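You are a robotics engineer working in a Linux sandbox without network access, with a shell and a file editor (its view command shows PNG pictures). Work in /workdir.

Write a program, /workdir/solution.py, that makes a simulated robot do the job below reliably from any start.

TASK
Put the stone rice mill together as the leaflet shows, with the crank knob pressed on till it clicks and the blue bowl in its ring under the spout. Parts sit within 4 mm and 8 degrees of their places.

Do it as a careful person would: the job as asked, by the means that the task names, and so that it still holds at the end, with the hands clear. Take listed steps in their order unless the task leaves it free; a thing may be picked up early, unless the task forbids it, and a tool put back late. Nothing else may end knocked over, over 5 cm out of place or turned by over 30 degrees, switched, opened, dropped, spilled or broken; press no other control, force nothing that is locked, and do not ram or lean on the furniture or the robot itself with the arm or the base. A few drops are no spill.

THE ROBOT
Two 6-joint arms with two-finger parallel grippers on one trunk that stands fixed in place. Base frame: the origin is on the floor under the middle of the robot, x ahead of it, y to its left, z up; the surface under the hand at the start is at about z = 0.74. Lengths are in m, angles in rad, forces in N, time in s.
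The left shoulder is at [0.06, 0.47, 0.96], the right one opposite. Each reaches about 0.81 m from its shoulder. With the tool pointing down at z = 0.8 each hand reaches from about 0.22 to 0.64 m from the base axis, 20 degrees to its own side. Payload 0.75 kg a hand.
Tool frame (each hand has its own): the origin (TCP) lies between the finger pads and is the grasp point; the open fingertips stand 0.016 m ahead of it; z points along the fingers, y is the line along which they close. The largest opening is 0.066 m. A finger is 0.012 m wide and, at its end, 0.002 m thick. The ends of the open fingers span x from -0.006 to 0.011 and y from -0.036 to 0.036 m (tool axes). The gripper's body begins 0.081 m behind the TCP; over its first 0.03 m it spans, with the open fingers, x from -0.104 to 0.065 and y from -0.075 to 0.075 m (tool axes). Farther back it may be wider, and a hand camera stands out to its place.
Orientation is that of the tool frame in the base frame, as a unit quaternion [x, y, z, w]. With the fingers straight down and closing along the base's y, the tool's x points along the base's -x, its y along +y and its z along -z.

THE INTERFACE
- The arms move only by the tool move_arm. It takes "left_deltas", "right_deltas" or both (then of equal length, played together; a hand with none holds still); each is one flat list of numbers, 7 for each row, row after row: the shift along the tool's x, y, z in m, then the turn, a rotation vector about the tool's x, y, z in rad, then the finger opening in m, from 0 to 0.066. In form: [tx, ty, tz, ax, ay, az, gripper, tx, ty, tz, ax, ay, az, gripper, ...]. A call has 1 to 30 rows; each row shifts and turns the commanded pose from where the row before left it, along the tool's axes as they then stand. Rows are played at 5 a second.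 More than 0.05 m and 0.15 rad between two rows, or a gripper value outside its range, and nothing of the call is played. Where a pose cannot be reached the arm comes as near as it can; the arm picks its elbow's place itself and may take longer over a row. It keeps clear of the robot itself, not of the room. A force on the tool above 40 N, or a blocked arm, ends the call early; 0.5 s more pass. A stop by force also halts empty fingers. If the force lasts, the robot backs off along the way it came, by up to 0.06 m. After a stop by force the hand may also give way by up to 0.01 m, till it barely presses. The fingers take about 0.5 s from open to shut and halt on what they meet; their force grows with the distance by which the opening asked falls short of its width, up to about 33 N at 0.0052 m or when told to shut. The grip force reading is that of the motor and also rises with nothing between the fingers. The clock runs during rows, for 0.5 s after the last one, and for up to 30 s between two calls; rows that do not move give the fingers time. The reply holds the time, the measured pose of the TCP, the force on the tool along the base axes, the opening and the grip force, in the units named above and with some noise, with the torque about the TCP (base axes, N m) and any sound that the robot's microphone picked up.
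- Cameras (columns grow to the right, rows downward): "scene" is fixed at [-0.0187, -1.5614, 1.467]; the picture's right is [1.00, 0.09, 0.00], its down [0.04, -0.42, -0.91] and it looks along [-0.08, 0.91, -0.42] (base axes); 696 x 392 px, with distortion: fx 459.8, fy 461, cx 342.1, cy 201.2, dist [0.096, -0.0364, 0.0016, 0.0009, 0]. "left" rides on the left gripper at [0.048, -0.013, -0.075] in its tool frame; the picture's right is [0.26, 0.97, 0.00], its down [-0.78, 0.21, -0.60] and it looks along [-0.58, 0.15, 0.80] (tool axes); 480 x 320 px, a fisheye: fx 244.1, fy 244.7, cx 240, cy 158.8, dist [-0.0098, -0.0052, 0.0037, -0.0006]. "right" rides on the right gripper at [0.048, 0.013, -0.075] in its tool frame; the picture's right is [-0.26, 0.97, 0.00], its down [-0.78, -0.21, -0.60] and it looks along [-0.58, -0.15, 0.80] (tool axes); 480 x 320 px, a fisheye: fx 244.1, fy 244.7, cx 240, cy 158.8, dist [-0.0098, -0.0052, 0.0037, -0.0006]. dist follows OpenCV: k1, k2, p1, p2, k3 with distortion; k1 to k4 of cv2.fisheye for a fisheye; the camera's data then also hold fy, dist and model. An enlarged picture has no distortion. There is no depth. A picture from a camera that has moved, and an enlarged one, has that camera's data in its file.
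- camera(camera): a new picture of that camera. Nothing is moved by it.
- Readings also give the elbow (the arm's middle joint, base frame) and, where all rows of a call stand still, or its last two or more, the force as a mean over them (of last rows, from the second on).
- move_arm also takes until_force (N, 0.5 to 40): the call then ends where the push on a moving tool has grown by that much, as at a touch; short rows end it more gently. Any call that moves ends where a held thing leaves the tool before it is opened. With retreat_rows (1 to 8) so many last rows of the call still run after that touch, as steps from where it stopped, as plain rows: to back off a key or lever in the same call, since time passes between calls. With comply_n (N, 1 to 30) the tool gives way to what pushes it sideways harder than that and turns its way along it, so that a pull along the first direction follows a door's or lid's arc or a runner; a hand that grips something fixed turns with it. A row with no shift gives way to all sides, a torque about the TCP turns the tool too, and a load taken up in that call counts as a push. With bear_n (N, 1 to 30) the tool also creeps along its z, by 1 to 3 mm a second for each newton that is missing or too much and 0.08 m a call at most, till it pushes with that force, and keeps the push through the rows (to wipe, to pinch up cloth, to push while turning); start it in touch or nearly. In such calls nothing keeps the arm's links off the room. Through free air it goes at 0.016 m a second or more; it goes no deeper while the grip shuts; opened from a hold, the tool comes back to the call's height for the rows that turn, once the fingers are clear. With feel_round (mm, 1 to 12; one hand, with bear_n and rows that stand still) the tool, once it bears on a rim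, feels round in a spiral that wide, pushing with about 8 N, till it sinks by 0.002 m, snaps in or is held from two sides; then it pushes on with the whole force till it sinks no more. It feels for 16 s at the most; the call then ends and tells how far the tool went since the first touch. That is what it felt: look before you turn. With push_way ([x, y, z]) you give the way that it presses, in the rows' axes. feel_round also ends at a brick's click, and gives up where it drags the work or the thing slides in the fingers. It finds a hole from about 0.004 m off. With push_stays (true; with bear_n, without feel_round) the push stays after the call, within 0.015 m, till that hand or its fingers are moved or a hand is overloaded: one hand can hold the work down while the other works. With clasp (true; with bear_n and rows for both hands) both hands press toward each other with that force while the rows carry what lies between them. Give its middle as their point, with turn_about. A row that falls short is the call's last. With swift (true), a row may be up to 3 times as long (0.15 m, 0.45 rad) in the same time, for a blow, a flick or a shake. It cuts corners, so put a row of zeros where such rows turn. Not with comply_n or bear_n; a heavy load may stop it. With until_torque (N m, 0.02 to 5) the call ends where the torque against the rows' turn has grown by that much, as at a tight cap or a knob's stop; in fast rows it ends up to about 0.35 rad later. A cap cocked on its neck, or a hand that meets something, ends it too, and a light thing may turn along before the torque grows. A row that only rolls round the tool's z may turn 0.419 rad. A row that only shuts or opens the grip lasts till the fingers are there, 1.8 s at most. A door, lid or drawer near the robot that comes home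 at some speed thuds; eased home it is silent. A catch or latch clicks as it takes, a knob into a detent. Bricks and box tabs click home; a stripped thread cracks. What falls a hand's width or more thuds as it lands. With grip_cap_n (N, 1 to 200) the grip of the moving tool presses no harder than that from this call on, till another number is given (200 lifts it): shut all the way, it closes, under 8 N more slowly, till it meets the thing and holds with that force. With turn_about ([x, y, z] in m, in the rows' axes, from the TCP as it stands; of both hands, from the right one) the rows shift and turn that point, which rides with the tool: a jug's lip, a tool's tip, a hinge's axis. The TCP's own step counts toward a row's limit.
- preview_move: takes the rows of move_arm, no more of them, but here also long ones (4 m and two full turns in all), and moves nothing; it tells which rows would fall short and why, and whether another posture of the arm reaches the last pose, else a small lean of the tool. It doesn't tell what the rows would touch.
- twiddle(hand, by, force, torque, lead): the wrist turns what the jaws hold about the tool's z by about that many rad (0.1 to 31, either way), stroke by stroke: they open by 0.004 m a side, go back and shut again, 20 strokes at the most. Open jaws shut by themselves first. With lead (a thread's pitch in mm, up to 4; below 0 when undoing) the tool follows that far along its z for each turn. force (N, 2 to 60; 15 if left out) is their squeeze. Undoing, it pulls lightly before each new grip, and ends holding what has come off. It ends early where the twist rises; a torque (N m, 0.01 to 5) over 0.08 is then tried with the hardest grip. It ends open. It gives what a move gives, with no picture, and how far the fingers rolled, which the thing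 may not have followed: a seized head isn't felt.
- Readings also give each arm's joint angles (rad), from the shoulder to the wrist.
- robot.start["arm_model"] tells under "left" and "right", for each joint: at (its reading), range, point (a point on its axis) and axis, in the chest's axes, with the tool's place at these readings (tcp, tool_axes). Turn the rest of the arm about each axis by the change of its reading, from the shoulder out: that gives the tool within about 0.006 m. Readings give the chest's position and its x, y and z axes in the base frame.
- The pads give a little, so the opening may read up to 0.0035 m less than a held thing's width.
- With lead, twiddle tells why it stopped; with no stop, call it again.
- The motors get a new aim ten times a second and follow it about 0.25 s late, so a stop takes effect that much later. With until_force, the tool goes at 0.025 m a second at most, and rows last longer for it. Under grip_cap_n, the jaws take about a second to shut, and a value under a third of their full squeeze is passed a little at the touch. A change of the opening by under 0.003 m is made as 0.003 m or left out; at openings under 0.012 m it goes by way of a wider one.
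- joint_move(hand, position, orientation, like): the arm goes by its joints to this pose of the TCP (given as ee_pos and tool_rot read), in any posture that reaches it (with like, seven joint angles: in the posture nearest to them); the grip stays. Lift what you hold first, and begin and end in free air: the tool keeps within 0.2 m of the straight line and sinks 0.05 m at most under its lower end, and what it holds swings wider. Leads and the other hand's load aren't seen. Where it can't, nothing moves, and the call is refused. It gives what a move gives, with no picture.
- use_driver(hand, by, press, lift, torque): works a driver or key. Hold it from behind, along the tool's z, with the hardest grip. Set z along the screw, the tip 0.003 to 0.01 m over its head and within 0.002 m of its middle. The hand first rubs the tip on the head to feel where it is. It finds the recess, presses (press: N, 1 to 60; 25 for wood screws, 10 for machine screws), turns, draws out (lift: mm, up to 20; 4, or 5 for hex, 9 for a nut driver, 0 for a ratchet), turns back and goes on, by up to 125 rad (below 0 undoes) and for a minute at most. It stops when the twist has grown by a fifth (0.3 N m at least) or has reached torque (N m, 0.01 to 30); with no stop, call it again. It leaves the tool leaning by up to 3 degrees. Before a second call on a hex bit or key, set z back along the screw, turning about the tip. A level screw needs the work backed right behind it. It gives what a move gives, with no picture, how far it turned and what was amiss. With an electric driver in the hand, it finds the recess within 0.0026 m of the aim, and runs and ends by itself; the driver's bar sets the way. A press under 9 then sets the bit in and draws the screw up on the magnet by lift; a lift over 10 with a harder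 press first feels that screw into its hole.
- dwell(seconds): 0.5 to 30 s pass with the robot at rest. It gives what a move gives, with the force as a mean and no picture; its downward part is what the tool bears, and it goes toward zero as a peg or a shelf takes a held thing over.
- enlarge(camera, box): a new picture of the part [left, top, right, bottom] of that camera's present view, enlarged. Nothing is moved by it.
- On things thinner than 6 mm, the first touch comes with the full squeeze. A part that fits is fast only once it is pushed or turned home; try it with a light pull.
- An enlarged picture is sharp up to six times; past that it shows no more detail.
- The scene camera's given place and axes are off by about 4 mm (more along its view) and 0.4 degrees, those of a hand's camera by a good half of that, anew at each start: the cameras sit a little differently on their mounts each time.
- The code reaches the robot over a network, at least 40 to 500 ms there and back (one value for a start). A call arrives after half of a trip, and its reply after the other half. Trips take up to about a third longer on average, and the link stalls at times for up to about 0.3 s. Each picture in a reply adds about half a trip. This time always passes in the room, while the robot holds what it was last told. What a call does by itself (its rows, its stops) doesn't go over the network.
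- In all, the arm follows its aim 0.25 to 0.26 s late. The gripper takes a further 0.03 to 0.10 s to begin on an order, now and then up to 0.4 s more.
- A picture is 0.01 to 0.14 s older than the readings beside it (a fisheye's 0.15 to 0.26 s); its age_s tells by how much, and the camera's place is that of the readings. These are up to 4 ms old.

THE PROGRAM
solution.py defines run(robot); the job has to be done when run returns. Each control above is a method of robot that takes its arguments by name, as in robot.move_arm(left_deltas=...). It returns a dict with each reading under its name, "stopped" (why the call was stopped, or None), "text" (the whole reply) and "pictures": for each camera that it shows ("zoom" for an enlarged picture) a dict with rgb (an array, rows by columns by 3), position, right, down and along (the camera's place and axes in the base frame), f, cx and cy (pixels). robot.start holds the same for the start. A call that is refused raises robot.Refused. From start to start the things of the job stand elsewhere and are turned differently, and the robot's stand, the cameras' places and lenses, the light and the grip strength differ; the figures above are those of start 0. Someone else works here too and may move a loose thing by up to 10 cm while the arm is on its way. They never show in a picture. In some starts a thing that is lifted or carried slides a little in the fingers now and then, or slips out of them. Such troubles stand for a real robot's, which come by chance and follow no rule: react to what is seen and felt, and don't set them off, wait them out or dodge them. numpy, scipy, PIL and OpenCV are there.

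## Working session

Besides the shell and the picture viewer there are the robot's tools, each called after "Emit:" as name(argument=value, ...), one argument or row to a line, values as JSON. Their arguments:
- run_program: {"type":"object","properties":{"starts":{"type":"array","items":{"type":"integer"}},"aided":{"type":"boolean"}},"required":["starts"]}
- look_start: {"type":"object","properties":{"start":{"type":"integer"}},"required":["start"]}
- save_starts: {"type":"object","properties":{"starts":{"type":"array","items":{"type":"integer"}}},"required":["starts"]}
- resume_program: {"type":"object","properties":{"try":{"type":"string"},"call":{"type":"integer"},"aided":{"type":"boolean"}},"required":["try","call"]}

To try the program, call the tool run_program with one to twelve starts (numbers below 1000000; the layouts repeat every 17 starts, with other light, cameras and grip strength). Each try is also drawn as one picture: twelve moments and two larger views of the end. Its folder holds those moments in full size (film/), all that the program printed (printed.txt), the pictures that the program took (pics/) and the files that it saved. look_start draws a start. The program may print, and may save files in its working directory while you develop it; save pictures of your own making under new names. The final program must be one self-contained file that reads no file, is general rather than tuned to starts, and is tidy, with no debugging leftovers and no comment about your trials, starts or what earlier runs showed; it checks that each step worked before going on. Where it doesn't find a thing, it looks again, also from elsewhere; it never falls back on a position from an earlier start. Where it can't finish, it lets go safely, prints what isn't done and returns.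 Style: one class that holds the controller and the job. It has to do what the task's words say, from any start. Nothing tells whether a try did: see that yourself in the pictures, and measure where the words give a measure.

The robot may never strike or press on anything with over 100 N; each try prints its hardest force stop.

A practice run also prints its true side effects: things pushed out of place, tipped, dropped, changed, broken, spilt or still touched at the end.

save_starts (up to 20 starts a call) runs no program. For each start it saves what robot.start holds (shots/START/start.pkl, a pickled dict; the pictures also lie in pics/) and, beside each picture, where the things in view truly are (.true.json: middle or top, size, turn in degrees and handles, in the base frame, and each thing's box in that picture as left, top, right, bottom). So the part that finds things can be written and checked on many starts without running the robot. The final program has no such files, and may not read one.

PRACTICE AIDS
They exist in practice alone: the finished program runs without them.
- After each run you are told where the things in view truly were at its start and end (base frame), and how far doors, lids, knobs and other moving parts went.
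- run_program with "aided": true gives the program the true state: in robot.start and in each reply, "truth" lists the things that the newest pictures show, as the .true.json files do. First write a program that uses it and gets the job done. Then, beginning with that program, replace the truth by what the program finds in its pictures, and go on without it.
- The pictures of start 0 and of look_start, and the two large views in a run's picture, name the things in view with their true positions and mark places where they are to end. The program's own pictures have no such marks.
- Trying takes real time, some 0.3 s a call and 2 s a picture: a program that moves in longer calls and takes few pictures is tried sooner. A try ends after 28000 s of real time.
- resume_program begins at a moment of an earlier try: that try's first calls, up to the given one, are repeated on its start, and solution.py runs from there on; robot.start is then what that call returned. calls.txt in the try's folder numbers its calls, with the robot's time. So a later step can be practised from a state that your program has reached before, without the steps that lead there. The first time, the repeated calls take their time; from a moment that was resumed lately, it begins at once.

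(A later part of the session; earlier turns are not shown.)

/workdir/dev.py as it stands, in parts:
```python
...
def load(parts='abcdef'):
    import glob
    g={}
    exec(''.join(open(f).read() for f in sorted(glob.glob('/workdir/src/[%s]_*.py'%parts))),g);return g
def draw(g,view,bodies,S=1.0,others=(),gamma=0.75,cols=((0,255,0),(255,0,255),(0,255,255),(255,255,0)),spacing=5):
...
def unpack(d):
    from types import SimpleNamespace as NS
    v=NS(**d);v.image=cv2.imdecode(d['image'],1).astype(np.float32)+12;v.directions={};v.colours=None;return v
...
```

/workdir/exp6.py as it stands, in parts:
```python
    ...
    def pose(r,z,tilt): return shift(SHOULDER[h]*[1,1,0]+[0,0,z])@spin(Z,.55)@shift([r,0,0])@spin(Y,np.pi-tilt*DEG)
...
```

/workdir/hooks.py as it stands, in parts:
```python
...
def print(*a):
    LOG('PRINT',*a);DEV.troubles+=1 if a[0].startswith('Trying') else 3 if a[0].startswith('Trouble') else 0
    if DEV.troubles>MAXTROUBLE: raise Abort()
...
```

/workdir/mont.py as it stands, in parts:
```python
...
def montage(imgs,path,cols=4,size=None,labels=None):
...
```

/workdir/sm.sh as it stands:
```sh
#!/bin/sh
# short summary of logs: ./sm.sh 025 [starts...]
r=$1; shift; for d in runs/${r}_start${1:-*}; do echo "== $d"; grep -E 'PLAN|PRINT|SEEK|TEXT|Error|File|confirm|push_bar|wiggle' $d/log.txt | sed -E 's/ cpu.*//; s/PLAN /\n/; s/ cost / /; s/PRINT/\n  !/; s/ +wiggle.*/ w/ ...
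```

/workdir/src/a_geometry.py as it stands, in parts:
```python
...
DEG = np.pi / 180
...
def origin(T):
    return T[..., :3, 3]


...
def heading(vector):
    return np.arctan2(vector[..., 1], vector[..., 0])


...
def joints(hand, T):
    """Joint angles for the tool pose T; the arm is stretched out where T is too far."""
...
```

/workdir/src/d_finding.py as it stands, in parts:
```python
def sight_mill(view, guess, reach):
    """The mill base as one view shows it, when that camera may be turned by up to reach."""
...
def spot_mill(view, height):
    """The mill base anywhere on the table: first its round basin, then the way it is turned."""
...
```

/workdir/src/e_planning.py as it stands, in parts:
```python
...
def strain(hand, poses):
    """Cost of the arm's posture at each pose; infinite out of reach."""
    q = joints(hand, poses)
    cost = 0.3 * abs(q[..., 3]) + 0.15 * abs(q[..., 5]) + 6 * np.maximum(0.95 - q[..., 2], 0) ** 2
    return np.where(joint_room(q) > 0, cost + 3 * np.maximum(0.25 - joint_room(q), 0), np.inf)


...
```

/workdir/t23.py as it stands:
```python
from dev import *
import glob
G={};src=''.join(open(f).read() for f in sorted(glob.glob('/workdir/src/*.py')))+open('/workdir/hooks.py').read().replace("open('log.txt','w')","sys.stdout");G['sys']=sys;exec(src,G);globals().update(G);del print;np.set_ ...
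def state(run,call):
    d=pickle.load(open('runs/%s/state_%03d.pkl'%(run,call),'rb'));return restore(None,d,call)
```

Emit:
run_program(
  starts=[102,104,105,108,110,111,112,114,115,117,118],
)

```text
start 102: the program ran to its end; ended at 961 s after 642 calls; force stops 0; side effects: none; picture: runs/035_start102/film.png
truly, at the start (base frame, m): mill base middle [0.482, -0.097, 0.808], turned -89.0 degrees; pivot peg middle [0.476, -0.524, 0.748], turned -7.0 degrees; bronze bush middle [0.401, -0.327, 0.761], turned -45.0 degrees; top stone middle [0.43, 0.173, 0.782], turned 87.0 degrees; crank pin middle [0.274, -0.318, 0.797], turned 160.0 degrees; crank grip middle [0.323, 0.091, 0.779], turned -126.0 degrees; rice hopper middle [0.516, -0.376, 0.785], turned 49.0 degrees; small blue bowl middle [0.304, -0.102, 0.773], turned -178.0 degrees; crank knob middle [0.311, 0.319, 0.762], turned 133.0 degrees; mill board middle [0.441, -0.071, 0.753], turned -89.0 degrees
truly, at the end (base frame, m): mill base middle [0.482, -0.097, 0.808], turned -89.0 degrees; pivot peg middle [0.482, -0.04, 0.863], turned 125.0 degrees; bronze bush middle [0.482, -0.04, 0.873], turned -106.0 degrees; top stone middle [0.483, -0.023, 0.894], turned 91.0 degrees; crank pin middle [0.481, 0.043, 0.949], turned -120.0 degrees; crank grip middle [0.482, 0.043, 0.956], turned 111.0 degrees; rice hopper middle [0.445, -0.041, 0.921], turned 82.0 degrees; small blue bowl middle [0.485, -0.21, 0.785], turned 178.0 degrees; crank knob middle [0.481, 0.043, 0.996], turned 15.0 degrees

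start 104: the program ran to its end; ended at 924 s after 746 calls; force stops 0; side effects: none; picture: runs/035_start104/film.png
truly, at the start (base frame, m): mill base middle [0.525, 0.074, 0.808], turned -164.0 degrees; bronze bush middle [0.478, -0.249, 0.761], turned -91.0 degrees; top stone middle [0.657, 0.38, 0.782], turned 62.0 degrees; crank pin middle [0.363, -0.3, 0.785], turned -140.0 degrees; crank grip middle [0.497, 0.267, 0.779], turned -14.0 degrees; rice hopper middle [0.698, -0.18, 0.785], turned -126.0 degrees; small blue bowl middle [0.396, -0.168, 0.774], turned -104.0 degrees; crank knob middle [0.49, 0.457, 0.762], turned -13.0 degrees; mill board middle [0.551, 0.078, 0.753], turned -90.0 degrees
truly, at the end (base frame, m): mill base middle [0.525, 0.074, 0.808], turned -164.0 degrees; top stone middle [0.597, 0.094, 0.894], turned 16.0 degrees; crank grip middle [0.66, 0.113, 0.956], turned 61.0 degrees; rice hopper middle [0.569, 0.126, 0.921], turned -50.0 degrees; small blue bowl middle [0.417, 0.043, 0.785], turned -98.0 degrees; crank knob middle [0.66, 0.112, 0.996], turned 63.0 degrees

start 105: the program ran to its end; ended at 1236 s after 821 calls; force stops 0; side effects: none; picture: runs/035_start105/film.png
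truly, at the start (base frame, m): mill base middle [0.534, -0.09, 0.808], turned -92.0 degrees; pivot peg middle [0.491, -0.275, 0.775], turned -26.0 degrees; bronze bush middle [0.401, -0.402, 0.761], turned -110.0 degrees; top stone middle [0.499, 0.164, 0.782], turned -11.0 degrees; crank pin middle [0.429, -0.295, 0.797], turned -77.0 degrees; crank grip middle [0.351, 0.154, 0.779], turned 26.0 degrees; rice hopper middle [0.578, -0.344, 0.785], turned -124.0 degrees; small blue bowl middle [0.342, -0.172, 0.773], turned -121.0 degrees; crank knob middle [0.332, 0.227, 0.762], turned -29.0 degrees; mill board middle [0.495, -0.061, 0.753], turned -92.0 degrees
truly, at the end (base frame, m): mill base middle [0.534, -0.089, 0.808], turned -92.0 degrees; bronze bush middle [0.538, -0.032, 0.873], turned 51.0 degrees; top stone middle [0.539, -0.015, 0.894], turned 88.0 degrees; crank pin middle [0.542, 0.05, 0.949], turned -35.0 degrees; crank grip middle [0.542, 0.05, 0.956], turned -98.0 degrees; rice hopper middle [0.499, -0.03, 0.921], turned -95.0 degrees; small blue bowl middle [0.529, -0.201, 0.785], turned -135.0 degrees; crank knob middle [0.542, 0.05, 0.996], turned -152.0 degrees

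start 108: the program ran to its end; ended at 934 s after 794 calls; force stops 0; side effects: none; picture: runs/035_start108/film.png
truly, at the start (base frame, m): mill base middle [0.533, 0.054, 0.808], turned -89.0 degrees; pivot peg middle [0.349, 0.104, 0.775], turned 2.0 degrees; bronze bush middle [0.543, -0.186, 0.761], turned 163.0 degrees; top stone middle [0.562, 0.378, 0.782], turned -98.0 degrees; crank pin middle [0.417, -0.325, 0.797], turned -3.0 degrees; crank grip middle [0.423, 0.376, 0.779], turned 95.0 degrees; rice hopper middle [0.692, -0.184, 0.773], turned 109.0 degrees; small blue bowl middle [0.337, 0.005, 0.773], turned -2.0 degrees; crank knob middle [0.429, 0.435, 0.762], turned -15.0 degrees; mill board middle [0.492, 0.08, 0.753], turned -89.0 degrees
truly, at the end (base frame, m): mill base middle [0.533, 0.054, 0.808], turned -89.0 degrees; pivot peg middle [0.532, 0.111, 0.863], turned -3.0 degrees; top stone middle [0.533, 0.13, 0.894], turned 91.0 degrees; crank pin middle [0.532, 0.195, 0.949], turned 54.0 degrees; crank grip middle [0.532, 0.195, 0.956], turned 36.0 degrees; rice hopper middle [0.495, 0.112, 0.921], turned 157.0 degrees; small blue bowl middle [0.536, -0.058, 0.785], turned -43.0 degrees; crank knob middle [0.532, 0.195, 0.996], turned -22.0 degrees; purple puto pack middle [0.496, -0.635, 0.762], turned 3.0 degrees

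start 110: the program ran to its end; ended at 260 s after 125 calls; force stops 27, the hardest at 40 N; side effects: none; picture: runs/035_start110/film.png
truly, at the start (base frame, m): mill base middle [0.541, -0.149, 0.808], turned -90.0 degrees; pivot peg middle [0.544, -0.527, 0.775], turned -76.0 degrees; bronze bush middle [0.511, -0.342, 0.761], turned 60.0 degrees; top stone middle [0.503, 0.164, 0.782], turned 101.0 degrees; crank pin middle [0.331, -0.367, 0.797], turned 113.0 degrees; crank grip middle [0.354, -0.029, 0.779], turned -155.0 degrees; rice hopper middle [0.645, -0.484, 0.785], turned 20.0 degrees; small blue bowl middle [0.326, -0.27, 0.773], turned 89.0 degrees; crank knob middle [0.35, 0.22, 0.762], turned -59.0 degrees; mill board middle [0.501, -0.122, 0.753], turned -90.0 degrees
truly, at the end (base frame, m): mill base middle [0.541, -0.149, 0.808], turned -90.0 degrees; pivot peg middle [0.544, -0.527, 0.775], turned -76.0 degrees; bronze bush middle [0.511, -0.342, 0.761], turned 60.0 degrees; top stone middle [0.503, 0.164, 0.782], turned 101.0 degrees; crank pin middle [0.331, -0.367, 0.797], turned 113.0 degrees; crank grip middle [0.354, -0.029, 0.779], turned -155.0 degrees; rice hopper middle [0.645, -0.484, 0.785], turned 20.0 degrees; small blue bowl middle [0.326, -0.27, 0.773], turned 89.0 degrees; crank knob middle [0.35, 0.22, 0.762], turned -59.0 degrees

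start 111: the program ran to its end; ended at 294 s after 173 calls; force stops 0; side effects: none; picture: runs/035_start111/film.png
truly, at the start (base frame, m): mill base middle [0.559, 0.139, 0.808], turned -3.0 degrees; pivot peg middle [0.39, -0.274, 0.748], turned -1.0 degrees; bronze bush middle [0.399, -0.123, 0.761], turned 27.0 degrees; top stone middle [0.543, 0.427, 0.782], turned 165.0 degrees; crank pin middle [0.586, -0.233, 0.797], turned -7.0 degrees; crank grip middle [0.398, 0.361, 0.779], turned 179.0 degrees; rice hopper middle [0.633, -0.141, 0.785], turned -35.0 degrees; small blue bowl middle [0.315, -0.118, 0.773], turned 2.0 degrees; crank knob middle [0.316, 0.256, 0.762], turned -169.0 degrees; mill board middle [0.484, 0.181, 0.753], turned -89.0 degrees
truly, at the end (base frame, m): mill base middle [0.56, 0.139, 0.808], turned -3.0 degrees; pivot peg middle [0.502, 0.141, 0.863], turned -156.0 degrees; bronze bush middle [0.4, -0.123, 0.761], turned 27.0 degrees; top stone middle [0.543, 0.427, 0.782], turned 165.0 degrees; crank pin middle [0.586, -0.233, 0.797], turned -7.0 degrees; crank grip middle [0.398, 0.361, 0.779], turned 179.0 degrees; rice hopper middle [0.633, -0.141, 0.785], turned -35.0 degrees; small blue bowl middle [0.315, -0.118, 0.773], turned 2.0 degrees; crank knob middle [0.316, 0.256, 0.762], turned -169.0 degrees; purple puto pack middle [0.496, -0.535, 0.762], turned 3.0 degrees; mill board middle [0.484, 0.181, 0.753], turned -89.0 degrees

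start 112: the program ran to its end; ended at 850 s after 592 calls; force stops 2, the hardest at 40 N; side effects: none; picture: runs/035_start112/film.png
truly, at the start (base frame, m): mill base middle [0.491, -0.099, 0.808], turned -90.0 degrees; pivot peg middle [0.492, -0.459, 0.775], turned -36.0 degrees; bronze bush middle [0.402, -0.388, 0.761], turned 126.0 degrees; top stone middle [0.497, 0.211, 0.782], turned 45.0 degrees; crank pin middle [0.453, -0.391, 0.797], turned -86.0 degrees; crank grip middle [0.295, 0.057, 0.779], turned 0.0 degrees; rice hopper middle [0.663, -0.427, 0.761], turned -92.0 degrees; small blue bowl middle [0.309, -0.217, 0.773], turned -177.0 degrees; crank knob middle [0.284, 0.227, 0.762], turned -82.0 degrees; mill board middle [0.451, -0.072, 0.753], turned -90.0 degrees
truly, at the end (base frame, m): mill base middle [0.492, -0.1, 0.808], turned -90.0 degrees; bronze bush middle [0.493, -0.042, 0.873], turned 81.0 degrees; top stone middle [0.493, -0.025, 0.894], turned 90.0 degrees; crank pin middle [0.494, 0.04, 0.949], turned -169.0 degrees; crank grip middle [0.494, 0.039, 0.956], turned -105.0 degrees; rice hopper middle [0.663, -0.427, 0.761], turned -92.0 degrees; small blue bowl middle [0.309, -0.217, 0.773], turned -177.0 degrees; crank knob middle [0.494, 0.04, 0.998], turned 42.0 degrees; mill board middle [0.451, -0.072, 0.753], turned -90.0 degrees; mill leaflet middle [0.813, 0.159, 0.873], turned -80.0 degrees

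start 114: the program ran to its end; ended at 1015 s after 809 calls; force stops 0; side effects: none; picture: runs/035_start114/film.png
truly, at the start (base frame, m): mill base middle [0.544, -0.107, 0.808], turned -90.0 degrees; pivot peg middle [0.521, -0.371, 0.775], turned 101.0 degrees; bronze bush middle [0.394, -0.113, 0.761], turned 50.0 degrees; top stone middle [0.579, 0.213, 0.782], turned -34.0 degrees; crank pin middle [0.327, -0.363, 0.797], turned 124.0 degrees; crank grip middle [0.424, 0.116, 0.779], turned 86.0 degrees; rice hopper middle [0.677, -0.343, 0.785], turned 106.0 degrees; small blue bowl middle [0.353, -0.25, 0.773], turned 126.0 degrees; crank knob middle [0.437, 0.241, 0.762], turned 150.0 degrees; mill board middle [0.504, -0.079, 0.753], turned -90.0 degrees
truly, at the end (base frame, m): mill base middle [0.545, -0.107, 0.808], turned -90.0 degrees; bronze bush middle [0.546, -0.05, 0.873], turned -95.0 degrees; top stone middle [0.547, -0.033, 0.894], turned 89.0 degrees; crank pin middle [0.548, 0.033, 0.949], turned 174.0 degrees; crank grip middle [0.547, 0.034, 0.956], turned 169.0 degrees; rice hopper middle [0.509, -0.05, 0.921], turned 137.0 degrees; small blue bowl middle [0.545, -0.218, 0.785], turned 146.0 degrees; crank knob middle [0.548, 0.033, 0.996], turned 34.0 degrees

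start 115: the program ran to its end; ended at 789 s after 662 calls; force stops 0; side effects: none; picture: runs/035_start115/film.png
truly, at the start (base frame, m): mill base middle [0.541, 0.001, 0.808], turned -90.0 degrees; pivot peg middle [0.377, -0.421, 0.748], turned -175.0 degrees; bronze bush middle [0.46, -0.361, 0.761], turned 29.0 degrees; top stone middle [0.507, 0.321, 0.782], turned -76.0 degrees; crank pin middle [0.469, -0.293, 0.797], turned 65.0 degrees; crank grip middle [0.406, 0.192, 0.779], turned -109.0 degrees; rice hopper middle [0.701, -0.304, 0.773], turned -114.0 degrees; small blue bowl middle [0.324, 0.05, 0.773], turned -146.0 degrees; crank knob middle [0.328, 0.38, 0.762], turned -33.0 degrees; mill board middle [0.501, 0.028, 0.753], turned -90.0 degrees
truly, at the end (base frame, m): mill base middle [0.541, 0.001, 0.808], turned -90.0 degrees; pivot peg middle [0.542, 0.058, 0.863], turned -101.0 degrees; bronze bush middle [0.542, 0.058, 0.873], turned -73.0 degrees; top stone middle [0.543, 0.076, 0.894], turned 90.0 degrees; crank pin middle [0.543, 0.141, 0.949], turned 115.0 degrees; crank grip middle [0.544, 0.141, 0.956], turned 1.0 degrees; rice hopper middle [0.701, -0.304, 0.773], turned -114.0 degrees; small blue bowl middle [0.324, 0.05, 0.773], turned -146.0 degrees; crank knob middle [0.346, 0.389, 0.766], turned -68.0 degrees; mill board middle [0.501, 0.028, 0.753], turned -90.0 degrees; mill leaflet middle [0.862, 0.297, 0.873], turned -91.0 degrees

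start 117: the program ran to its end; ended at 1252 s after 865 calls; force stops 0; side effects: none; picture: runs/035_start117/film.png
truly, at the start (base frame, m): mill base middle [0.496, 0.222, 0.808], turned -89.0 degrees; pivot peg middle [0.294, -0.199, 0.748], turned -179.0 degrees; bronze bush middle [0.354, -0.058, 0.761], turned 178.0 degrees; top stone middle [0.538, 0.52, 0.782], turned -128.0 degrees; crank pin middle [0.295, 0.072, 0.797], turned 132.0 degrees; crank grip middle [0.391, 0.505, 0.779], turned 57.0 degrees; rice hopper middle [0.578, 0.006, 0.785], turned 31.0 degrees; small blue bowl middle [0.325, 0.195, 0.773], turned 67.0 degrees; crank knob middle [0.236, 0.298, 0.75], turned -32.0 degrees; mill board middle [0.456, 0.248, 0.753], turned -89.0 degrees
truly, at the end (base frame, m): mill base middle [0.496, 0.222, 0.808], turned -89.0 degrees; pivot peg middle [0.494, 0.279, 0.865], turned 13.0 degrees; bronze bush middle [0.494, 0.279, 0.873], turned -105.0 degrees; top stone middle [0.492, 0.297, 0.894], turned 91.0 degrees; crank pin middle [0.49, 0.362, 0.949], turned 169.0 degrees; crank grip middle [0.49, 0.362, 0.956], turned 28.0 degrees; rice hopper middle [0.454, 0.278, 0.921], turned 48.0 degrees; small blue bowl middle [0.501, 0.11, 0.785], turned 78.0 degrees; crank knob middle [0.49, 0.362, 0.996], turned -153.0 degrees; purple puto pack middle [0.446, -0.485, 0.762], turned 3.0 degrees; mill board middle [0.456, 0.248, 0.753], turned -89.0 degrees

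start 118: the program ran to its end; ended at 1040 s after 756 calls; force stops 0; side effects: none; picture: runs/035_start118/film.png
truly, at the start (base frame, m): mill base middle [0.546, -0.073, 0.808], turned -89.0 degrees; pivot peg middle [0.538, -0.348, 0.775], turned 172.0 degrees; bronze bush middle [0.492, -0.304, 0.761], turned -12.0 degrees; top stone middle [0.566, 0.244, 0.782], turned -28.0 degrees; crank pin middle [0.366, -0.412, 0.797], turned -8.0 degrees; crank grip middle [0.417, 0.216, 0.779], turned 101.0 degrees; rice hopper middle [0.715, -0.294, 0.773], turned 26.0 degrees; small blue bowl middle [0.371, -0.274, 0.773], turned 16.0 degrees; crank knob middle [0.403, 0.332, 0.762], turned 54.0 degrees; mill board middle [0.506, -0.047, 0.753], turned -89.0 degrees
truly, at the end (base frame, m): mill base middle [0.547, -0.073, 0.808], turned -89.0 degrees; bronze bush middle [0.547, -0.016, 0.873], turned -113.0 degrees; top stone middle [0.547, 0.001, 0.894], turned 91.0 degrees; crank pin middle [0.546, 0.066, 0.949], turned 54.0 degrees; crank grip middle [0.546, 0.066, 0.956], turned -137.0 degrees; rice hopper middle [0.509, -0.017, 0.921], turned 57.0 degrees; small blue bowl middle [0.55, -0.185, 0.785], turned 31.0 degrees; crank knob middle [0.546, 0.066, 0.996], turned 146.0 degrees
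```

```bash
cd /workdir; ./sm.sh 035 | cut -c1-190 | awk '/^==/{n=0} {if(n++<26)print}'
```

```text
== runs/035_start102
peg right 5.7 35^ seat t=164 w w w ok#21 0.90/112 0.75 [ 0.3 -0. 0. ] True
bush right 2.8 15 seat t=276 w w ok#31 0.89/222 0.89 [ 0.1 0.2 -0.1] True
stone left 3.2 30 seat t=361 ok#40 0.82/327 0.81 [ 1.5 -0.8 0.1] True push c278 -35.3
pin right 2.9 40 seat t=513 w w w ok#53 0.85/193 0.79 [-0.6 0.1 -1.3] True
grip left 2.1 30 seat t=611 w ok#62 0.88/179 0.86 [ 0.7 0.3 -0.5] True
knob left 3.2 25 seat t=707 heard: snap ok#70 0.85/188 0.72 [ 1.4 -0.6 -2.4] True
hopper right 1.8 15 seat t=788 SEEK hopper [ 0.52 -0.37 0.79]
hopper right 1.8 15 seat t=805 w ok#83 0.88/344 0.81 [-0.1 0.3 0.2] True
bowl right 1.4 13 seat t=876 ok#90 0.87/372 0.78 [ 0.1 -0.7 -0.2] True
 ! The mill is put together.
== runs/035_start104
peg right 7.1 29 seat t=138 ok#13 0.88/132 0.74 [ 0.5 -0. -0.1] True
bush right 6.1 5 [ 0.47 -0.09 0.75] t=212
bush left 3.9 35 seat t=257 ok#26 0.86/210 0.83 [ 0.1 -0.1 -0.1] True
stone left 7.9 25 drag t=324
stone left 4.4 45 seat t=361 ok#38 0.76/336 0.78 [2.3 0.1 0.7] True
pin right 5.8 5 [ 0.51 -0.1 0.75] t=444
pin left 5.3 50 seat t=497 w w ok#49 0.88/174 0.81 [ 0.5 -0.2 -2. ] True
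grip left 4.8 55 seat t=570 w w w w w w w w ok#55 0.89/181 0.82 [ 0.9 0.2 -0.4] True
knob left 5.1 50 seat t=671 w w heard: snap ok#61 0.89/172 0.93 [-0. 0.8 -1.5] True
hopper right 8.3 40 [ 0.51 -0.1 0.75] t=741
hopper left 5.2 45 seat t=790 ok#69 0.88/305 0.78 [-0.1 0.5 0.2] True
bowl right 1.5 16 seat t=854 ok#76 0.85/367 0.80 [ 0.2 0.9 -0.5] True
 ! The mill is put together.
== runs/035_start105
peg right 2.9 30 seat t=184 w w ok#20 0.87/117 0.76 [ 0.1 0.3 -0.1] True
bush right 3.4 30 seat t=276 w w w ok#30 0.89/209 0.78 [-0.1 0.4 -0.2] True
stone left 5.3 10 [0.37 0.03 0.75] t=376
stone right 3.3 30 seat t=472 ok#45 0.84/297 0.78 [0.3 1.8 0.2] True push c325 -50.0 push c361 -50.0 push c399 -33.5
pin right 3.3 0 [ 0.36 -0.04 0.75] t=718
pin left 2.1 30 seat t=784 w ok#72 0.88/202 0.79 [-0.1 -0. -1.6] True
grip left 2.8 40 seat t=876 w w w w ok#81 0.89/158 0.81 [ 0.8 -1. -0.7] True
knob left 3.7 35 seat t=985 heard: snap ok#89 0.88/203 0.48 [ 1.7 -0.3 -1.7] True
hopper right 2.2 25 seat t=1062 ok#97 0.87/324 0.82 [-0.2 -0.4 0.4] True
bowl right 1.4 12 seat t=1131 ok#106 0.87/346 0.82 [-0.4 0.8 -0.2] True
 ! The mill is put together.
== runs/035_start108
peg left 2.1 15 seat t=185 w w w ok#31 0.84/122 0.75 [-0.2 0.2 -0.1] True
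bush right 5.1 5 [ 0.36 -0.1 0.75] t=265
bush left 3.0 25 seat t=314 ok#48 0.85/216 0.86 [-0.6 0.3 -0.2] True
stone left 2.8 15 seat t=378 ok#58 0.80/307 0.79 [ 0.3 -0.1 0.2] True push c346 -14.6
pin right 3.1 0 [ 0.36 -0.11 0.75] t=502
pin left 1.8 30 seat t=554 ok#78 0.88/190 0.79 [-0.1 -0. -1.8] True
grip left 1.7 15 seat t=621 w ok#86 0.87/182 0.75 [ 0.9 0.8 -1.4] True
knob left 2.6 10 seat t=693 SEEK knob [0.43 0.44 0.76]
knob left 2.4 10 seat t=705 heard: snap ok#97 0.84/243 0.77 [ 0.7 -0.2 -1.5] True
hopper right 5.2 40 [0.35 0.15 0.75] t=763
hopper left 1.7 15 seat t=810 ok#108 0.88/360 0.83 [-0.1 -0.1 0.3] True
bowl right 1.5 16 seat t=865 ok#115 0.85/365 0.82 [-0.1 0.6 -0.3] True
 ! The mill is put together.
== runs/035_start110
 ! Trouble: the left arm could not be calibrated.
 ! Trouble: there is no way to carry the peg.
 ! Trouble: there is no way to carry the peg. raise RuntimeError(f'there is no way to carry the {part.name}')
RuntimeError: there is no way to carry the peg File "solution.py", line 1947, in run File "solution.py", line 1809, in run File "solution.py", line 1791, in persist File "solution.py", line 
== runs/035_start111
peg right 6.4 35^ seat t=166 w w w w w ok#27 0.88/104 0.74 [-0.1 -0.4 -0.1] True
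 ! Trouble: there is no way to carry the bush.
 ! Trouble: there is no way to carry the bush.
 ! Trouble: there is no way to carry the bush. raise RuntimeError(f'there is no way to carry the {part.name}')
RuntimeError: there is no way to carry the bush File "solution.py", line 1947, in run File "solution.py", line 1809, in run File "solution.py", line 1791, in persist File "solution.py", line
== runs/035_start112
peg right 2.3 15 seat t=142 w ok#13 0.87/124 0.75 [ 0.2 0.4 -0.1] True
bush right 3.0 15 seat t=230 SEEK bush [ 0.41 -0.39 0.76]
bush right 2.8 15 seat t=251 w w ok#30 0.89/231 0.88 [ 0.1 -0.4 -0.1] True
stone left 4.2 30 seat t=334 ok#39 0.82/287 0.80 [ 0.8 -1.2 0.4] True push c281 -29.9
pin right 2.9 40 seat t=486 w w ok#53 0.87/188 0.81 [-0.5 -0.1 -1.5] True
grip left 2.3 30 seat t=576 w w ok#61 0.89/179 0.91 [ 0.4 -0.5 -0.5] True
knob left 3.3 30 seat t=670 ok#68 0.87/173 0.79 [ 0.9 -0.2 -0.4] True
 ! While pressing: the left arm was stopped: stopped in row 2 (left hand): the force on the tool passed its limit at 40 N 
 ! Trouble: the knob did not click.
 ! Trouble: the knob did not click.
 ! While pressing: the left arm was stopped: stopped in row 2 (left hand): the force on the tool passed its limit at 40 N 
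 ! Trouble: the knob did not click. raise RuntimeError('the knob did not click')
RuntimeError: the knob did not click File "solution.py", line 1947, in run File "solution.py", line 1809, in run File "solution.py", line 1791, in persist File "solution.py", line 1925, in p
== runs/035_start114
peg right 2.8 25 seat t=132 w w w w ok#17 0.85/120 0.73 [ 0.3 0.1 -0.1] True
bush right 3.3 25 seat t=223 ok#25 0.88/217 0.80 [-0.5 -0.1 -0.4] True SEEK bowl [ 0.36 -0.25 0.77]
stone left 5.4 15 [0.37 0.02 0.75] t=295
stone right 3.3 30 seat t=380 ok#38 0.81/308 0.75 [ 1.2 0.6 -0.1] True push c332 -50.0 push c366 -50.0 push c406 -18.8
pin right 3.5 0 [ 0.37 -0.12 0.75] t=592
pin left 2.2 35 seat t=647 w w ok#61 0.87/199 0.78 [-0.3 -0.2 -1.5] True
grip left 3.0 40 seat t=724 w w w w ok#67 0.89/164 0.67 [ 0.9 -0.5 -1.4] True
knob left 3.9 40 seat t=818 heard: snap ok#73 0.88/213 0.35 [ 2.3 -0.5 -1.8] True
hopper right 2.0 25 seat t=886 ok#80 0.86/340 0.81 [ 0.1 -0.2 0.3] True
bowl right 1.4 12 seat t=943 ok#86 0.86/349 0.80 [ 0.4 0.7 -0.2] True
 ! The mill is put together.
== runs/035_start115
peg right 5.1 40^ seat t=120 ok#15 0.92/94 0.79 [0.2 0.1 0. ] True
bush right 4.9 45 seat t=202 ok#27 0.90/125 0.89 [ 0.1 0.1 -0.2] True
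stone left 3.4 25 seat t=269 w ok#37 0.82/307 0.83 [2. 0.1 0.1] True push c277 -34.6 push c312 1.4
pin right 2.9 0 [ 0.37 -0.09 0.75] t=431
pin left 1.6 25 seat t=484 w w w ok#59 0.87/179 0.82 [-0.2 -0. -1.9] True
grip left 2.2 30 seat t=556 w w w ok#67 0.89/184 0.83 [ 0.6 0.3 -0.6] True
knob left 3.1 25 seat t=640 ok#75 0.87/144 0.81 [ 1.3 -0.5 -0.7] True
 ! Trouble: the knob did not click. heard: thud
 ! Trouble: the knob did not click.
 ! Trouble: the knob did not click. raise RuntimeError('the knob did not click')
RuntimeError: the knob did not click File "solution.py", line 1947, in run File "solution.py", line 1809, in run File "solution.py", line 1791, in persist File "solution.py", line 1925, in p
== runs/035_start117
peg right 11.5 1 [ 0.39 -0.14 0.76] t=195
peg left 5.5 35 seat t=260 ok#38 0.89/124 0.74 [ 0.4 0.1 -0.2] True
bush left 2.5 15 seat t=346
 ! Trouble: the left arm was stopped: stopped in row 6 (left hand): the held thing left the tool; the commanded pose is now the measured one. SEEK bush [ 0.35 -0.05 0.79]
bush left 2.5 15 seat t=381 ok#54 0.88/236 0.86 [-0. 0.1 -0.1] True
stone left 3.2 25 seat t=472 ok#63 0.79/318 0.83 [-0.3 -1. 0.5] True push c365 44.9
pin left 1.2 0 seat t=645 ok#75 0.86/171 0.79 [-0.1 -0.2 -2. ] True
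grip left 1.2 0 seat t=731 ok#82 0.88/193 0.79 [-0.5 -1.1 -3. ] True
knob left 14.3 10^ [0.33 0.08 0.77] t=819
knob right 12.2 50 [ 0.33 -0.13 0.77] t=883
knob left 4.5 45 seat t=947 w w ok#96 0.89/189 0.77 [-0.9 -2. -0.8] True heard: snap
hopper left 3.1 35 seat t=1077 ok#103 0.88/359 0.76 [0.1 0.1 0.5] True
bowl left 1.4 12 seat t=1156 ok#111 0.87/356 0.76 [1. 0.4 0.1] True
 ! The mill is put together.
== runs/035_start118
peg right 3.2 35 seat t=142 w ok#21 0.89/117 0.75 [-0.2 -0.5 -0.1] True
bush right 3.7 35 seat t=229 ok#32 0.90/211 0.86 [ 0.4 0.2 -0.1] True
stone left 5.5 5 [0.55 0.26 0.75] t=307
stone left 3.6 40 seat t=387
 ! Trouble: the left arm was stopped: stopped in row 7 (left hand): the held thing left the tool; the commanded pose is now the measured one. SEEK stone [0.59 0.24 0.84]
stone left 3.6 40 seat t=427 w w w ok#53 0.81/304 0.81 [-0.3 -1.5 0.4] True push c349 -39.7
pin right 3.3 0 [ 0.37 -0.12 0.75] t=583
pin left 2.0 30 seat t=644 w w w ok#73 0.87/204 0.76 [-0.2 0.2 -1.6] True
grip left 2.5 35 seat t=728 w ok#81 0.91/165 0.81 [ 0.3 -0.5 -0.6] True
knob left 3.5 30 seat t=814 heard: snap ok#89 0.87/223 0.52 [ 1.4 -1.6 -1.1] True
hopper right 2.8 35 seat t=887 w w ok#97 0.89/349 0.81 [-0.7 0.1 0.3] True
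bowl right 1.4 13 seat t=961 ok#104 0.86/373 0.77 [ 1.2 0.4 -0.3] True
 ! The mill is put together.
```

```bash
cd /workdir; head -40 runs/035_start110/log.txt | cut -c1-220; echo; head -50 runs/035_start110/calls.txt | cut -c1-150
```

```text
  STOP stopped in row 4 (left hand): the force on the tool passed its limit at 40 N (the readings are from after the stop); the commanded pose is now the measured one
  RAISE play the left arm was stopped: stopped in row 4 (left hand): the force on the tool passed its limit at 40 N (the readings are from after the stop); the commanded pose is now the measured one
  STOP stopped in row 3 (left hand): the force on the tool passed its limit at 40 N (the readings are from after the stop); the commanded pose is now the measured one
  RAISE play the left arm was stopped: stopped in row 3 (left hand): the force on the tool passed its limit at 40 N (the readings are from after the stop); the commanded pose is now the measured one
  STOP stopped in row 3 (left hand): the force on the tool passed its limit at 40 N (the readings are from after the stop); the commanded pose is now the measured one
  RAISE play the left arm was stopped: stopped in row 3 (left hand): the force on the tool passed its limit at 40 N (the readings are from after the stop); the commanded pose is now the measured one
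  STOP stopped in row 3 (left hand): the force on the tool passed its limit at 40 N (the readings are from after the stop); the commanded pose is now the measured one
  RAISE play the left arm was stopped: stopped in row 3 (left hand): the force on the tool passed its limit at 40 N (the readings are from after the stop); the commanded pose is now the measured one
  STOP stopped in row 4 (left hand): the force on the tool passed its limit at 40 N (the readings are from after the stop); the commanded pose is now the measured one
  RAISE play the left arm was stopped: stopped in row 4 (left hand): the force on the tool passed its limit at 40 N (the readings are from after the stop); the commanded pose is now the measured one
  STOP stopped in row 5 (left hand): the force on the tool passed its limit at 40 N (the readings are from after the stop); the commanded pose is now the measured one
  RAISE play the left arm was stopped: stopped in row 5 (left hand): the force on the tool passed its limit at 40 N (the readings are from after the stop); the commanded pose is now the measured one
  STOP stopped in row 5 (left hand): the force on the tool passed its limit at 40 N (the readings are from after the stop); the commanded pose is now the measured one
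  RAISE play the left arm was stopped: stopped in row 5 (left hand): the force on the tool passed its limit at 40 N (the readings are from after the stop); the commanded pose is now the measured one
  STOP stopped in row 4 (left hand): the force on the tool passed its limit at 40 N (the readings are from after the stop); the commanded pose is now the measured one
  RAISE play the left arm was stopped: stopped in row 4 (left hand): the force on the tool passed its limit at 40 N (the readings are from after the stop); the commanded pose is now the measured one
  STOP stopped in row 5 (left hand): the force on the tool passed its limit at 40 N (the readings are from after the stop); the commanded pose is now the measured one
  RAISE play the left arm was stopped: stopped in row 5 (left hand): the force on the tool passed its limit at 40 N (the readings are from after the stop); the commanded pose is now the measured one
  STOP stopped in row 4 (left hand): the force on the tool passed its limit at 40 N (the readings are from after the stop); the commanded pose is now the measured one
  RAISE play the left arm was stopped: stopped in row 4 (left hand): the force on the tool passed its limit at 40 N (the readings are from after the stop); the commanded pose is now the measured one
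  STOP stopped in row 5 (left hand): the force on the tool passed its limit at 40 N (the readings are from after the stop); the commanded pose is now the measured one
  RAISE play the left arm was stopped: stopped in row 5 (left hand): the force on the tool passed its limit at 40 N (the readings are from after the stop); the commanded pose is now the measured one
  STOP stopped in row 4 (left hand): the force on the tool passed its limit at 40 N (the readings are from after the stop); the commanded pose is now the measured one
  RAISE play the left arm was stopped: stopped in row 4 (left hand): the force on the tool passed its limit at 40 N (the readings are from after the stop); the commanded pose is now the measured one
  STOP stopped in row 4 (left hand): the force on the tool passed its limit at 40 N (the readings are from after the stop); the commanded pose is now the measured one
  RAISE play the left arm was stopped: stopped in row 4 (left hand): the force on the tool passed its limit at 40 N (the readings are from after the stop); the commanded pose is now the measured one
  STOP stopped in row 5 (left hand): the force on the tool passed its limit at 40 N (the readings are from after the stop); the commanded pose is now the measured one
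  RAISE play the left arm was stopped: stopped in row 5 (left hand): the force on the tool passed its limit at 40 N (the readings are from after the stop); the commanded pose is now the measured one
  STOP stopped in row 5 (left hand): the force on the tool passed its limit at 40 N (the readings are from after the stop); the commanded pose is now the measured one
  RAISE play the left arm was stopped: stopped in row 5 (left hand): the force on the tool passed its limit at 40 N (the readings are from after the stop); the commanded pose is now the measured one
  STOP stopped in row 5 (left hand): the force on the tool passed its limit at 40 N (the readings are from after the stop); the commanded pose is now the measured one
  RAISE play the left arm was stopped: stopped in row 5 (left hand): the force on the tool passed its limit at 40 N (the readings are from after the stop); the commanded pose is now the measured one
  STOP stopped in row 4 (left hand): the force on the tool passed its limit at 40 N (the readings are from after the stop); the commanded pose is now the measured one
  RAISE play the left arm was stopped: stopped in row 4 (left hand): the force on the tool passed its limit at 40 N (the readings are from after the stop); the commanded pose is now the measured one
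  STOP stopped in row 4 (left hand): the force on the tool passed its limit at 40 N (the readings are from after the stop); the commanded pose is now the measured one
  RAISE play the left arm was stopped: stopped in row 4 (left hand): the force on the tool passed its limit at 40 N (the readings are from after the stop); the commanded pose is now the measured one
  STOP stopped in row 5 (left hand): the force on the tool passed its limit at 40 N (the readings are from after the stop); the commanded pose is now the measured one
  RAISE play the left arm was stopped: stopped in row 5 (left hand): the force on the tool passed its limit at 40 N (the readings are from after the stop); the commanded pose is now the measured one
  STOP stopped in row 4 (left hand): the force on the tool passed its limit at 40 N (the readings are from after the stop); the commanded pose is now the measured one
  RAISE play the left arm was stopped: stopped in row 4 (left hand): the force on the tool passed its limit at 40 N (the readings are from after the stop); the commanded pose is now the measured one

1 1.9 s move_arm
2 2.9 s joint_move
3 5.4 s move_arm
4 5.6 s enlarge
5 10.3 s move_arm
6 10.6 s enlarge
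7 15.6 s move_arm
8 15.8 s enlarge
9 22.1 s move_arm
10 22.4 s enlarge
11 25.8 s move_arm
12 27.1 s move_arm
13 28.4 s move_arm
14 29.7 s move_arm
15 31.2 s move_arm
16 32.9 s move_arm
17 34.5 s move_arm
18 36.1 s move_arm
19 37.8 s move_arm
20 39.4 s move_arm
21 41.0 s move_arm
22 42.5 s move_arm
23 44.2 s move_arm
24 45.9 s move_arm
25 47.6 s move_arm
26 49.2 s move_arm
27 50.7 s move_arm
28 52.3 s move_arm
29 53.9 s move_arm
30 55.4 s move_arm
31 57.0 s move_arm
32 58.5 s move_arm
33 60.1 s move_arm
34 61.7 s move_arm
35 63.3 s move_arm
36 65.0 s move_arm
37 66.6 s move_arm
38 70.0 s move_arm
39 71.1 s joint_move
40 73.9 s move_arm
41 74.1 s enlarge
42 79.5 s move_arm
43 79.7 s enlarge
44 85.5 s move_arm
45 85.8 s enlarge
46 92.6 s move_arm
47 92.8 s enlarge
48 96.2 s move_arm
49 96.4 s enlarge
50 101.2 s move_arm
```

View /workdir/runs/035_start110/film.png

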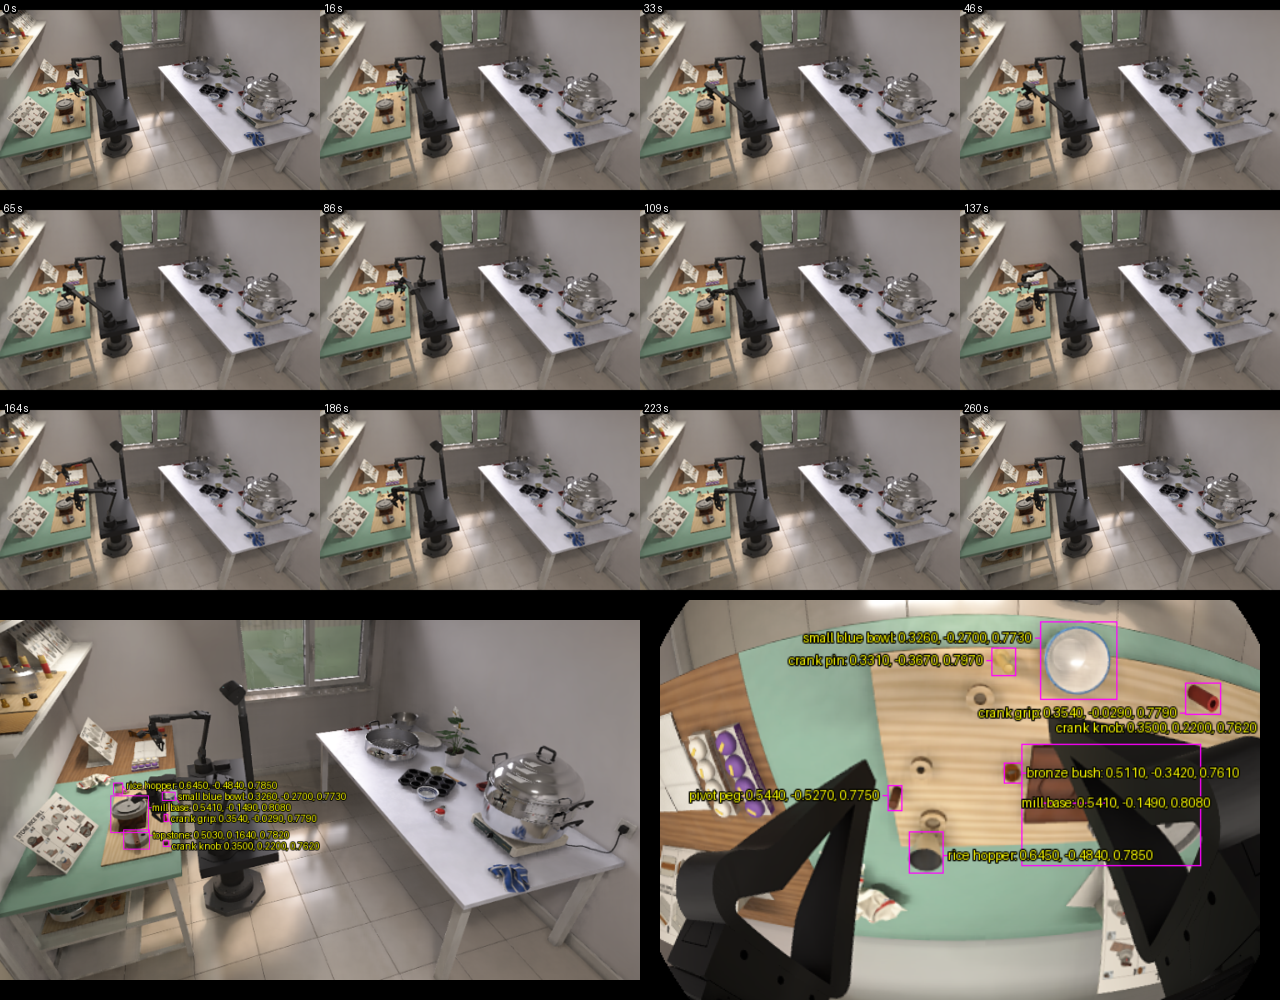

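```bash
cd /workdir; export OMP_NUM_THREADS=1; grep -v -E 'STOP|RAISE play' runs/035_start110/log.txt | cut -c1-200 | head -60; ls runs/035_start110; cat > t40.py <<'E'
from t23 import *
D=pickle.load(open('runs/035_start110/data.pkl','rb'))
for v in D['views'][:24]: print(v['call'],v['hand'],joints(v['hand'],v['read']),origin(v['read']),'%.2f'%strain(v['hand'],v['read']))
m=state('035_start110',125);print(m.errors['left']/DEG,m.errors['right']/DEG)
E
python3 t40.py
```

```text
  RAISE calibrate the left arm could not be calibrated
PRINT Trouble: the left arm could not be calibrated.
calibrated 75 [ 543.22 -100.87  751.1 ] -131.56319253898846 cpu 31
board 85 [ 501.81 -128.34  751.1 ] -91.12274562385998 cpu 1
SNAP 85 
  scan 88 left [0.42 0.15 0.75]
    identify#0 stone 0.80 [511.3 140.  770.3] t0 y101 cpu 1.9
    identify#1 peg 0.27 [350.2 215.6 775.2] t0 y0 cpu 1.0
    identify#2 knob 0.89 [355.2 212.9 761.6] t0 y0 cpu 1.0
    identify#3 peg 0.26 [494.4   1.4 759.1] t88 y2 cpu 0.8
  scan 94 left [0.6  0.17 0.75]
    identify#4 peg 0.49 [479.4 -14.6 759.6] t92 y90 cpu 0.6
  scan 98 left [ 0.38 -0.07  0.75]
    identify#5 bowl 0.04 [ 473.6 -194.5  869.9] t0 y0 cpu 1.3
    identify#6 bowl 0.05 [ 328.2 -275.6  772.3] t0 y0 cpu 0.5
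    identify#7 hopper 0.16 [ 629.4 -300.5  772.2] t68 y174 cpu 10.0
    identify#8 hopper 0.10 [ 348.7 -314.9  772.6] t75 y97 cpu 3.2
    identify#9 grip 0.58 [355.2 -35.7 779. ] t0 y0 cpu 1.5
    identify#10 bush 0.75 [ 513.8 -348.6  760.1] t0 y0 cpu 1.3
  scan 108 right [ 0.42 -0.41  0.75]
    identify#11 bowl 0.89 [ 327.2 -272.5  771.8] t0 y0 cpu 0.5
    identify#12 pin 0.60 [ 328.5 -370.4  796.9] t0 y0 cpu 2.9
    identify#13 hopper 0.42 [ 637.9 -498.4  784.6] t0 y0 cpu 5.8
  scan 113 right [ 0.6  -0.43  0.75]
    identify#14 hopper 0.76 [ 638.7 -495.5  784.9] t0 y0 cpu 7.2
surveyed 115 cpu 44 
   peg 1.00 [479.4 -14.6 759.6] t92 y90 
   bush 1.00 [ 513.8 -348.6  760.1] t0 y0 
   stone 1.00 [511.3 140.  770.3] t0 y101 
   pin 1.00 [ 328.5 -370.4  796.9] t0 y0 
   grip 1.00 [355.2 -35.7 779. ] t0 y0 
   knob 1.00 [355.2 212.9 761.6] t0 y0 
   hopper 1.00 [ 638.7 -495.5  784.9] t0 y0 
   bowl 1.00 [ 327.2 -272.5  771.8] t0 y0
  RAISE plan there is no way to carry the peg
PRINT Trouble: there is no way to carry the peg.
SNAP 117 
    review#15 bush 0.70 [ 509.1 -351.4  760.6] t0 y0
    review#16 pin 0.57 [ 328.  -370.2  797. ] t0 y0
    review#17 grip 0.88 [362.9 -32.4 779. ] t0 y0
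    review#18 knob 0.78 [358.9 215.1 761.4] t0 y0
    review#19 hopper 0.82 [ 638.2 -498.3  784.8] t0 y0
    review#20 bowl 0.92 [ 326.8 -272.4  771.5] t0 y0
  RAISE plan there is no way to carry the peg
PRINT Trouble: there is no way to carry the peg.
, in plan
    raise RuntimeError(f'there is no way to carry the {part.name}')
RuntimeError: there is no way to carry the peg

During handling of the above exception, another exception occurred:

Traceback (most recent call last):
  File "solution.py", line 1947, in run
    try: m.run()
         ~~~~~^^
  File "solution.py", line 1809, in run
    while steps and self.persist(steps[0][1]):
                    ~~~~~~~~~~~~^^^^^^^^^^^^^
  File "solution.py", line 1791, in persist
    print(f'Trouble: {trouble}.')
calls.txt
data.pkl
film
film.png
log.txt
pics
printed.txt
solution.py
state_085.pkl
state_117.pkl
state_125.pkl
4 left [-0.739  0.3    0.992 -0.007  1.719 -0.002] [0.399 0.159 1.114] 0.00
6 left [-0.858  0.833  0.43  -0.002  1.618 -0.003] [0.451 0.016 1.016] inf
8 left [-1.277  0.706  0.58   0.593  1.732 -0.231] [ 0.323 -0.018  1.068] 1.39
10 left [-0.906  0.727  0.312 -0.15   1.788 -0.839] [0.384 0.009 1.109] inf
41 left [-0.733  0.311  0.997  0.06   1.752  0.054] [0.406 0.175 1.106] 0.03
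43 left [-0.858  0.756  0.452  0.061  1.702  0.054] [0.445 0.043 1.05 ] 2.25
45 left [-1.22   0.818  0.553  0.571  1.669 -0.199] [ 0.356 -0.026  1.013] 1.59
47 left [-0.899  0.722  0.523 -0.143  1.596 -0.781] [ 0.402 -0.006  1.053] 1.79
49 left [-0.623  0.373  1.475 -0.649  0.989  0.254] [0.425 0.083 0.978] 0.23
51 left [-0.751  0.83   0.519 -0.009  1.424  1.192] [0.517 0.041 0.998] 1.84
53 left [-0.733  0.567  0.918 -0.301  1.402 -0.087] [0.437 0.052 1.022] 0.11
55 left [-0.895  0.52   1.336  0.044  0.737  0.014] [0.435 0.011 0.936] 0.02
57 left [-1.026  0.495  1.065  0.428  1.267  0.392] [0.416 0.035 1.026] 0.19
61 right [ 0.647  0.292  1.44  -0.001  1.238 -0.002] [ 0.438 -0.185  0.985] 0.00
63 right [ 0.179  0.332  1.377  0.501  1.485 -0.724] [ 0.48  -0.297  1.008] 0.26
65 right [ 0.694  0.557  0.974 -0.257  1.472 -1.103] [ 0.504 -0.166  1.004] 0.24
67 right [ 1.076 -0.097  2.122 -0.817  0.887  0.414] [ 0.333 -0.201  0.982] 0.31
69 right [ 0.822  0.235  1.614 -0.094  0.877  1.173] [ 0.409 -0.116  0.973] 0.20
71 right [ 0.891  0.45   0.947 -0.298  1.763  0.063] [ 0.403 -0.137  1.065] 0.10
73 right [ 0.669  0.034  2.064 -0.024  0.448 -0.051] [ 0.407 -0.198  0.942] 0.17
75 right [0.537 0.659 0.532 0.314 1.97  0.595] [ 0.462 -0.164  1.081] 1.74
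77 right [ 0.04   0.238  1.456 -0.022  1.495 -0.048] [ 0.477 -0.458  1.001] 0.01
79 right [ 0.141 -0.424  2.179 -0.024  1.417 -0.048] [ 0.278 -0.444  1.003] 0.01
83 left [-0.384  0.376  1.263  0.049  1.61   0.026] [0.475 0.313 0.998] 0.02
[ 0.292  0.236 -0.454 -2.74  -1.351 -1.275 -0.15   0.056  0.056 -0.089 -0.02   0.086] [-1.379 -0.005 -0.12   1.327  1.704  2.67  -0.01  -0.016 -0.02   0.101 -0.02  -0.298]
```

```bash
cd /workdir; export OMP_NUM_THREADS=1; cat > t40.py <<'E'
from t23 import *
D=pickle.load(open('runs/035_start110/data.pkl','rb'));V={v['call']:v for v in D['views']}
ims=[];L=[]
for c in (4,41):
    v=unpack(V[c]);mill=spot_mill(v,.752);print(c,origin(mill.pose),heading(mill.pose[:3,0])/DEG,mill.match);ims.append(draw(G,v,[mill],S=1.3));L.append('%d'%c)
m=state('035_start110',125)
for c in (6,43,61,63):
    v=unpack(V[c]);mill=sight_mill(v,m.mill.pose,.1);print(c,origin(mill.pose),heading(mill.pose[:3,0])/DEG,mill.match);ims.append(draw(G,v,[mill],S=1.3));L.append('%d'%c)
montage(ims,'/tmp/a.png',3,(480,480),L)
E
python3 t40.py
```

```text
4 [ 0.546 -0.072  0.738] -90.91033705692425 0.8515955683469728
41 [ 0.566 -0.094  0.738] -140.5870409186573 0.7294326429764619
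6 [ 0.548 -0.078  0.746] -130.17334769915666 0.6697359272315389
43 [ 0.551 -0.094  0.746] -126.79853995889911 0.7076275887130442
61 [ 0.55  -0.086  0.752] -127.73674023195686 0.657164535989407
63 [ 0.538 -0.095  0.749] -130.55323379378237 0.6351569385588941
```

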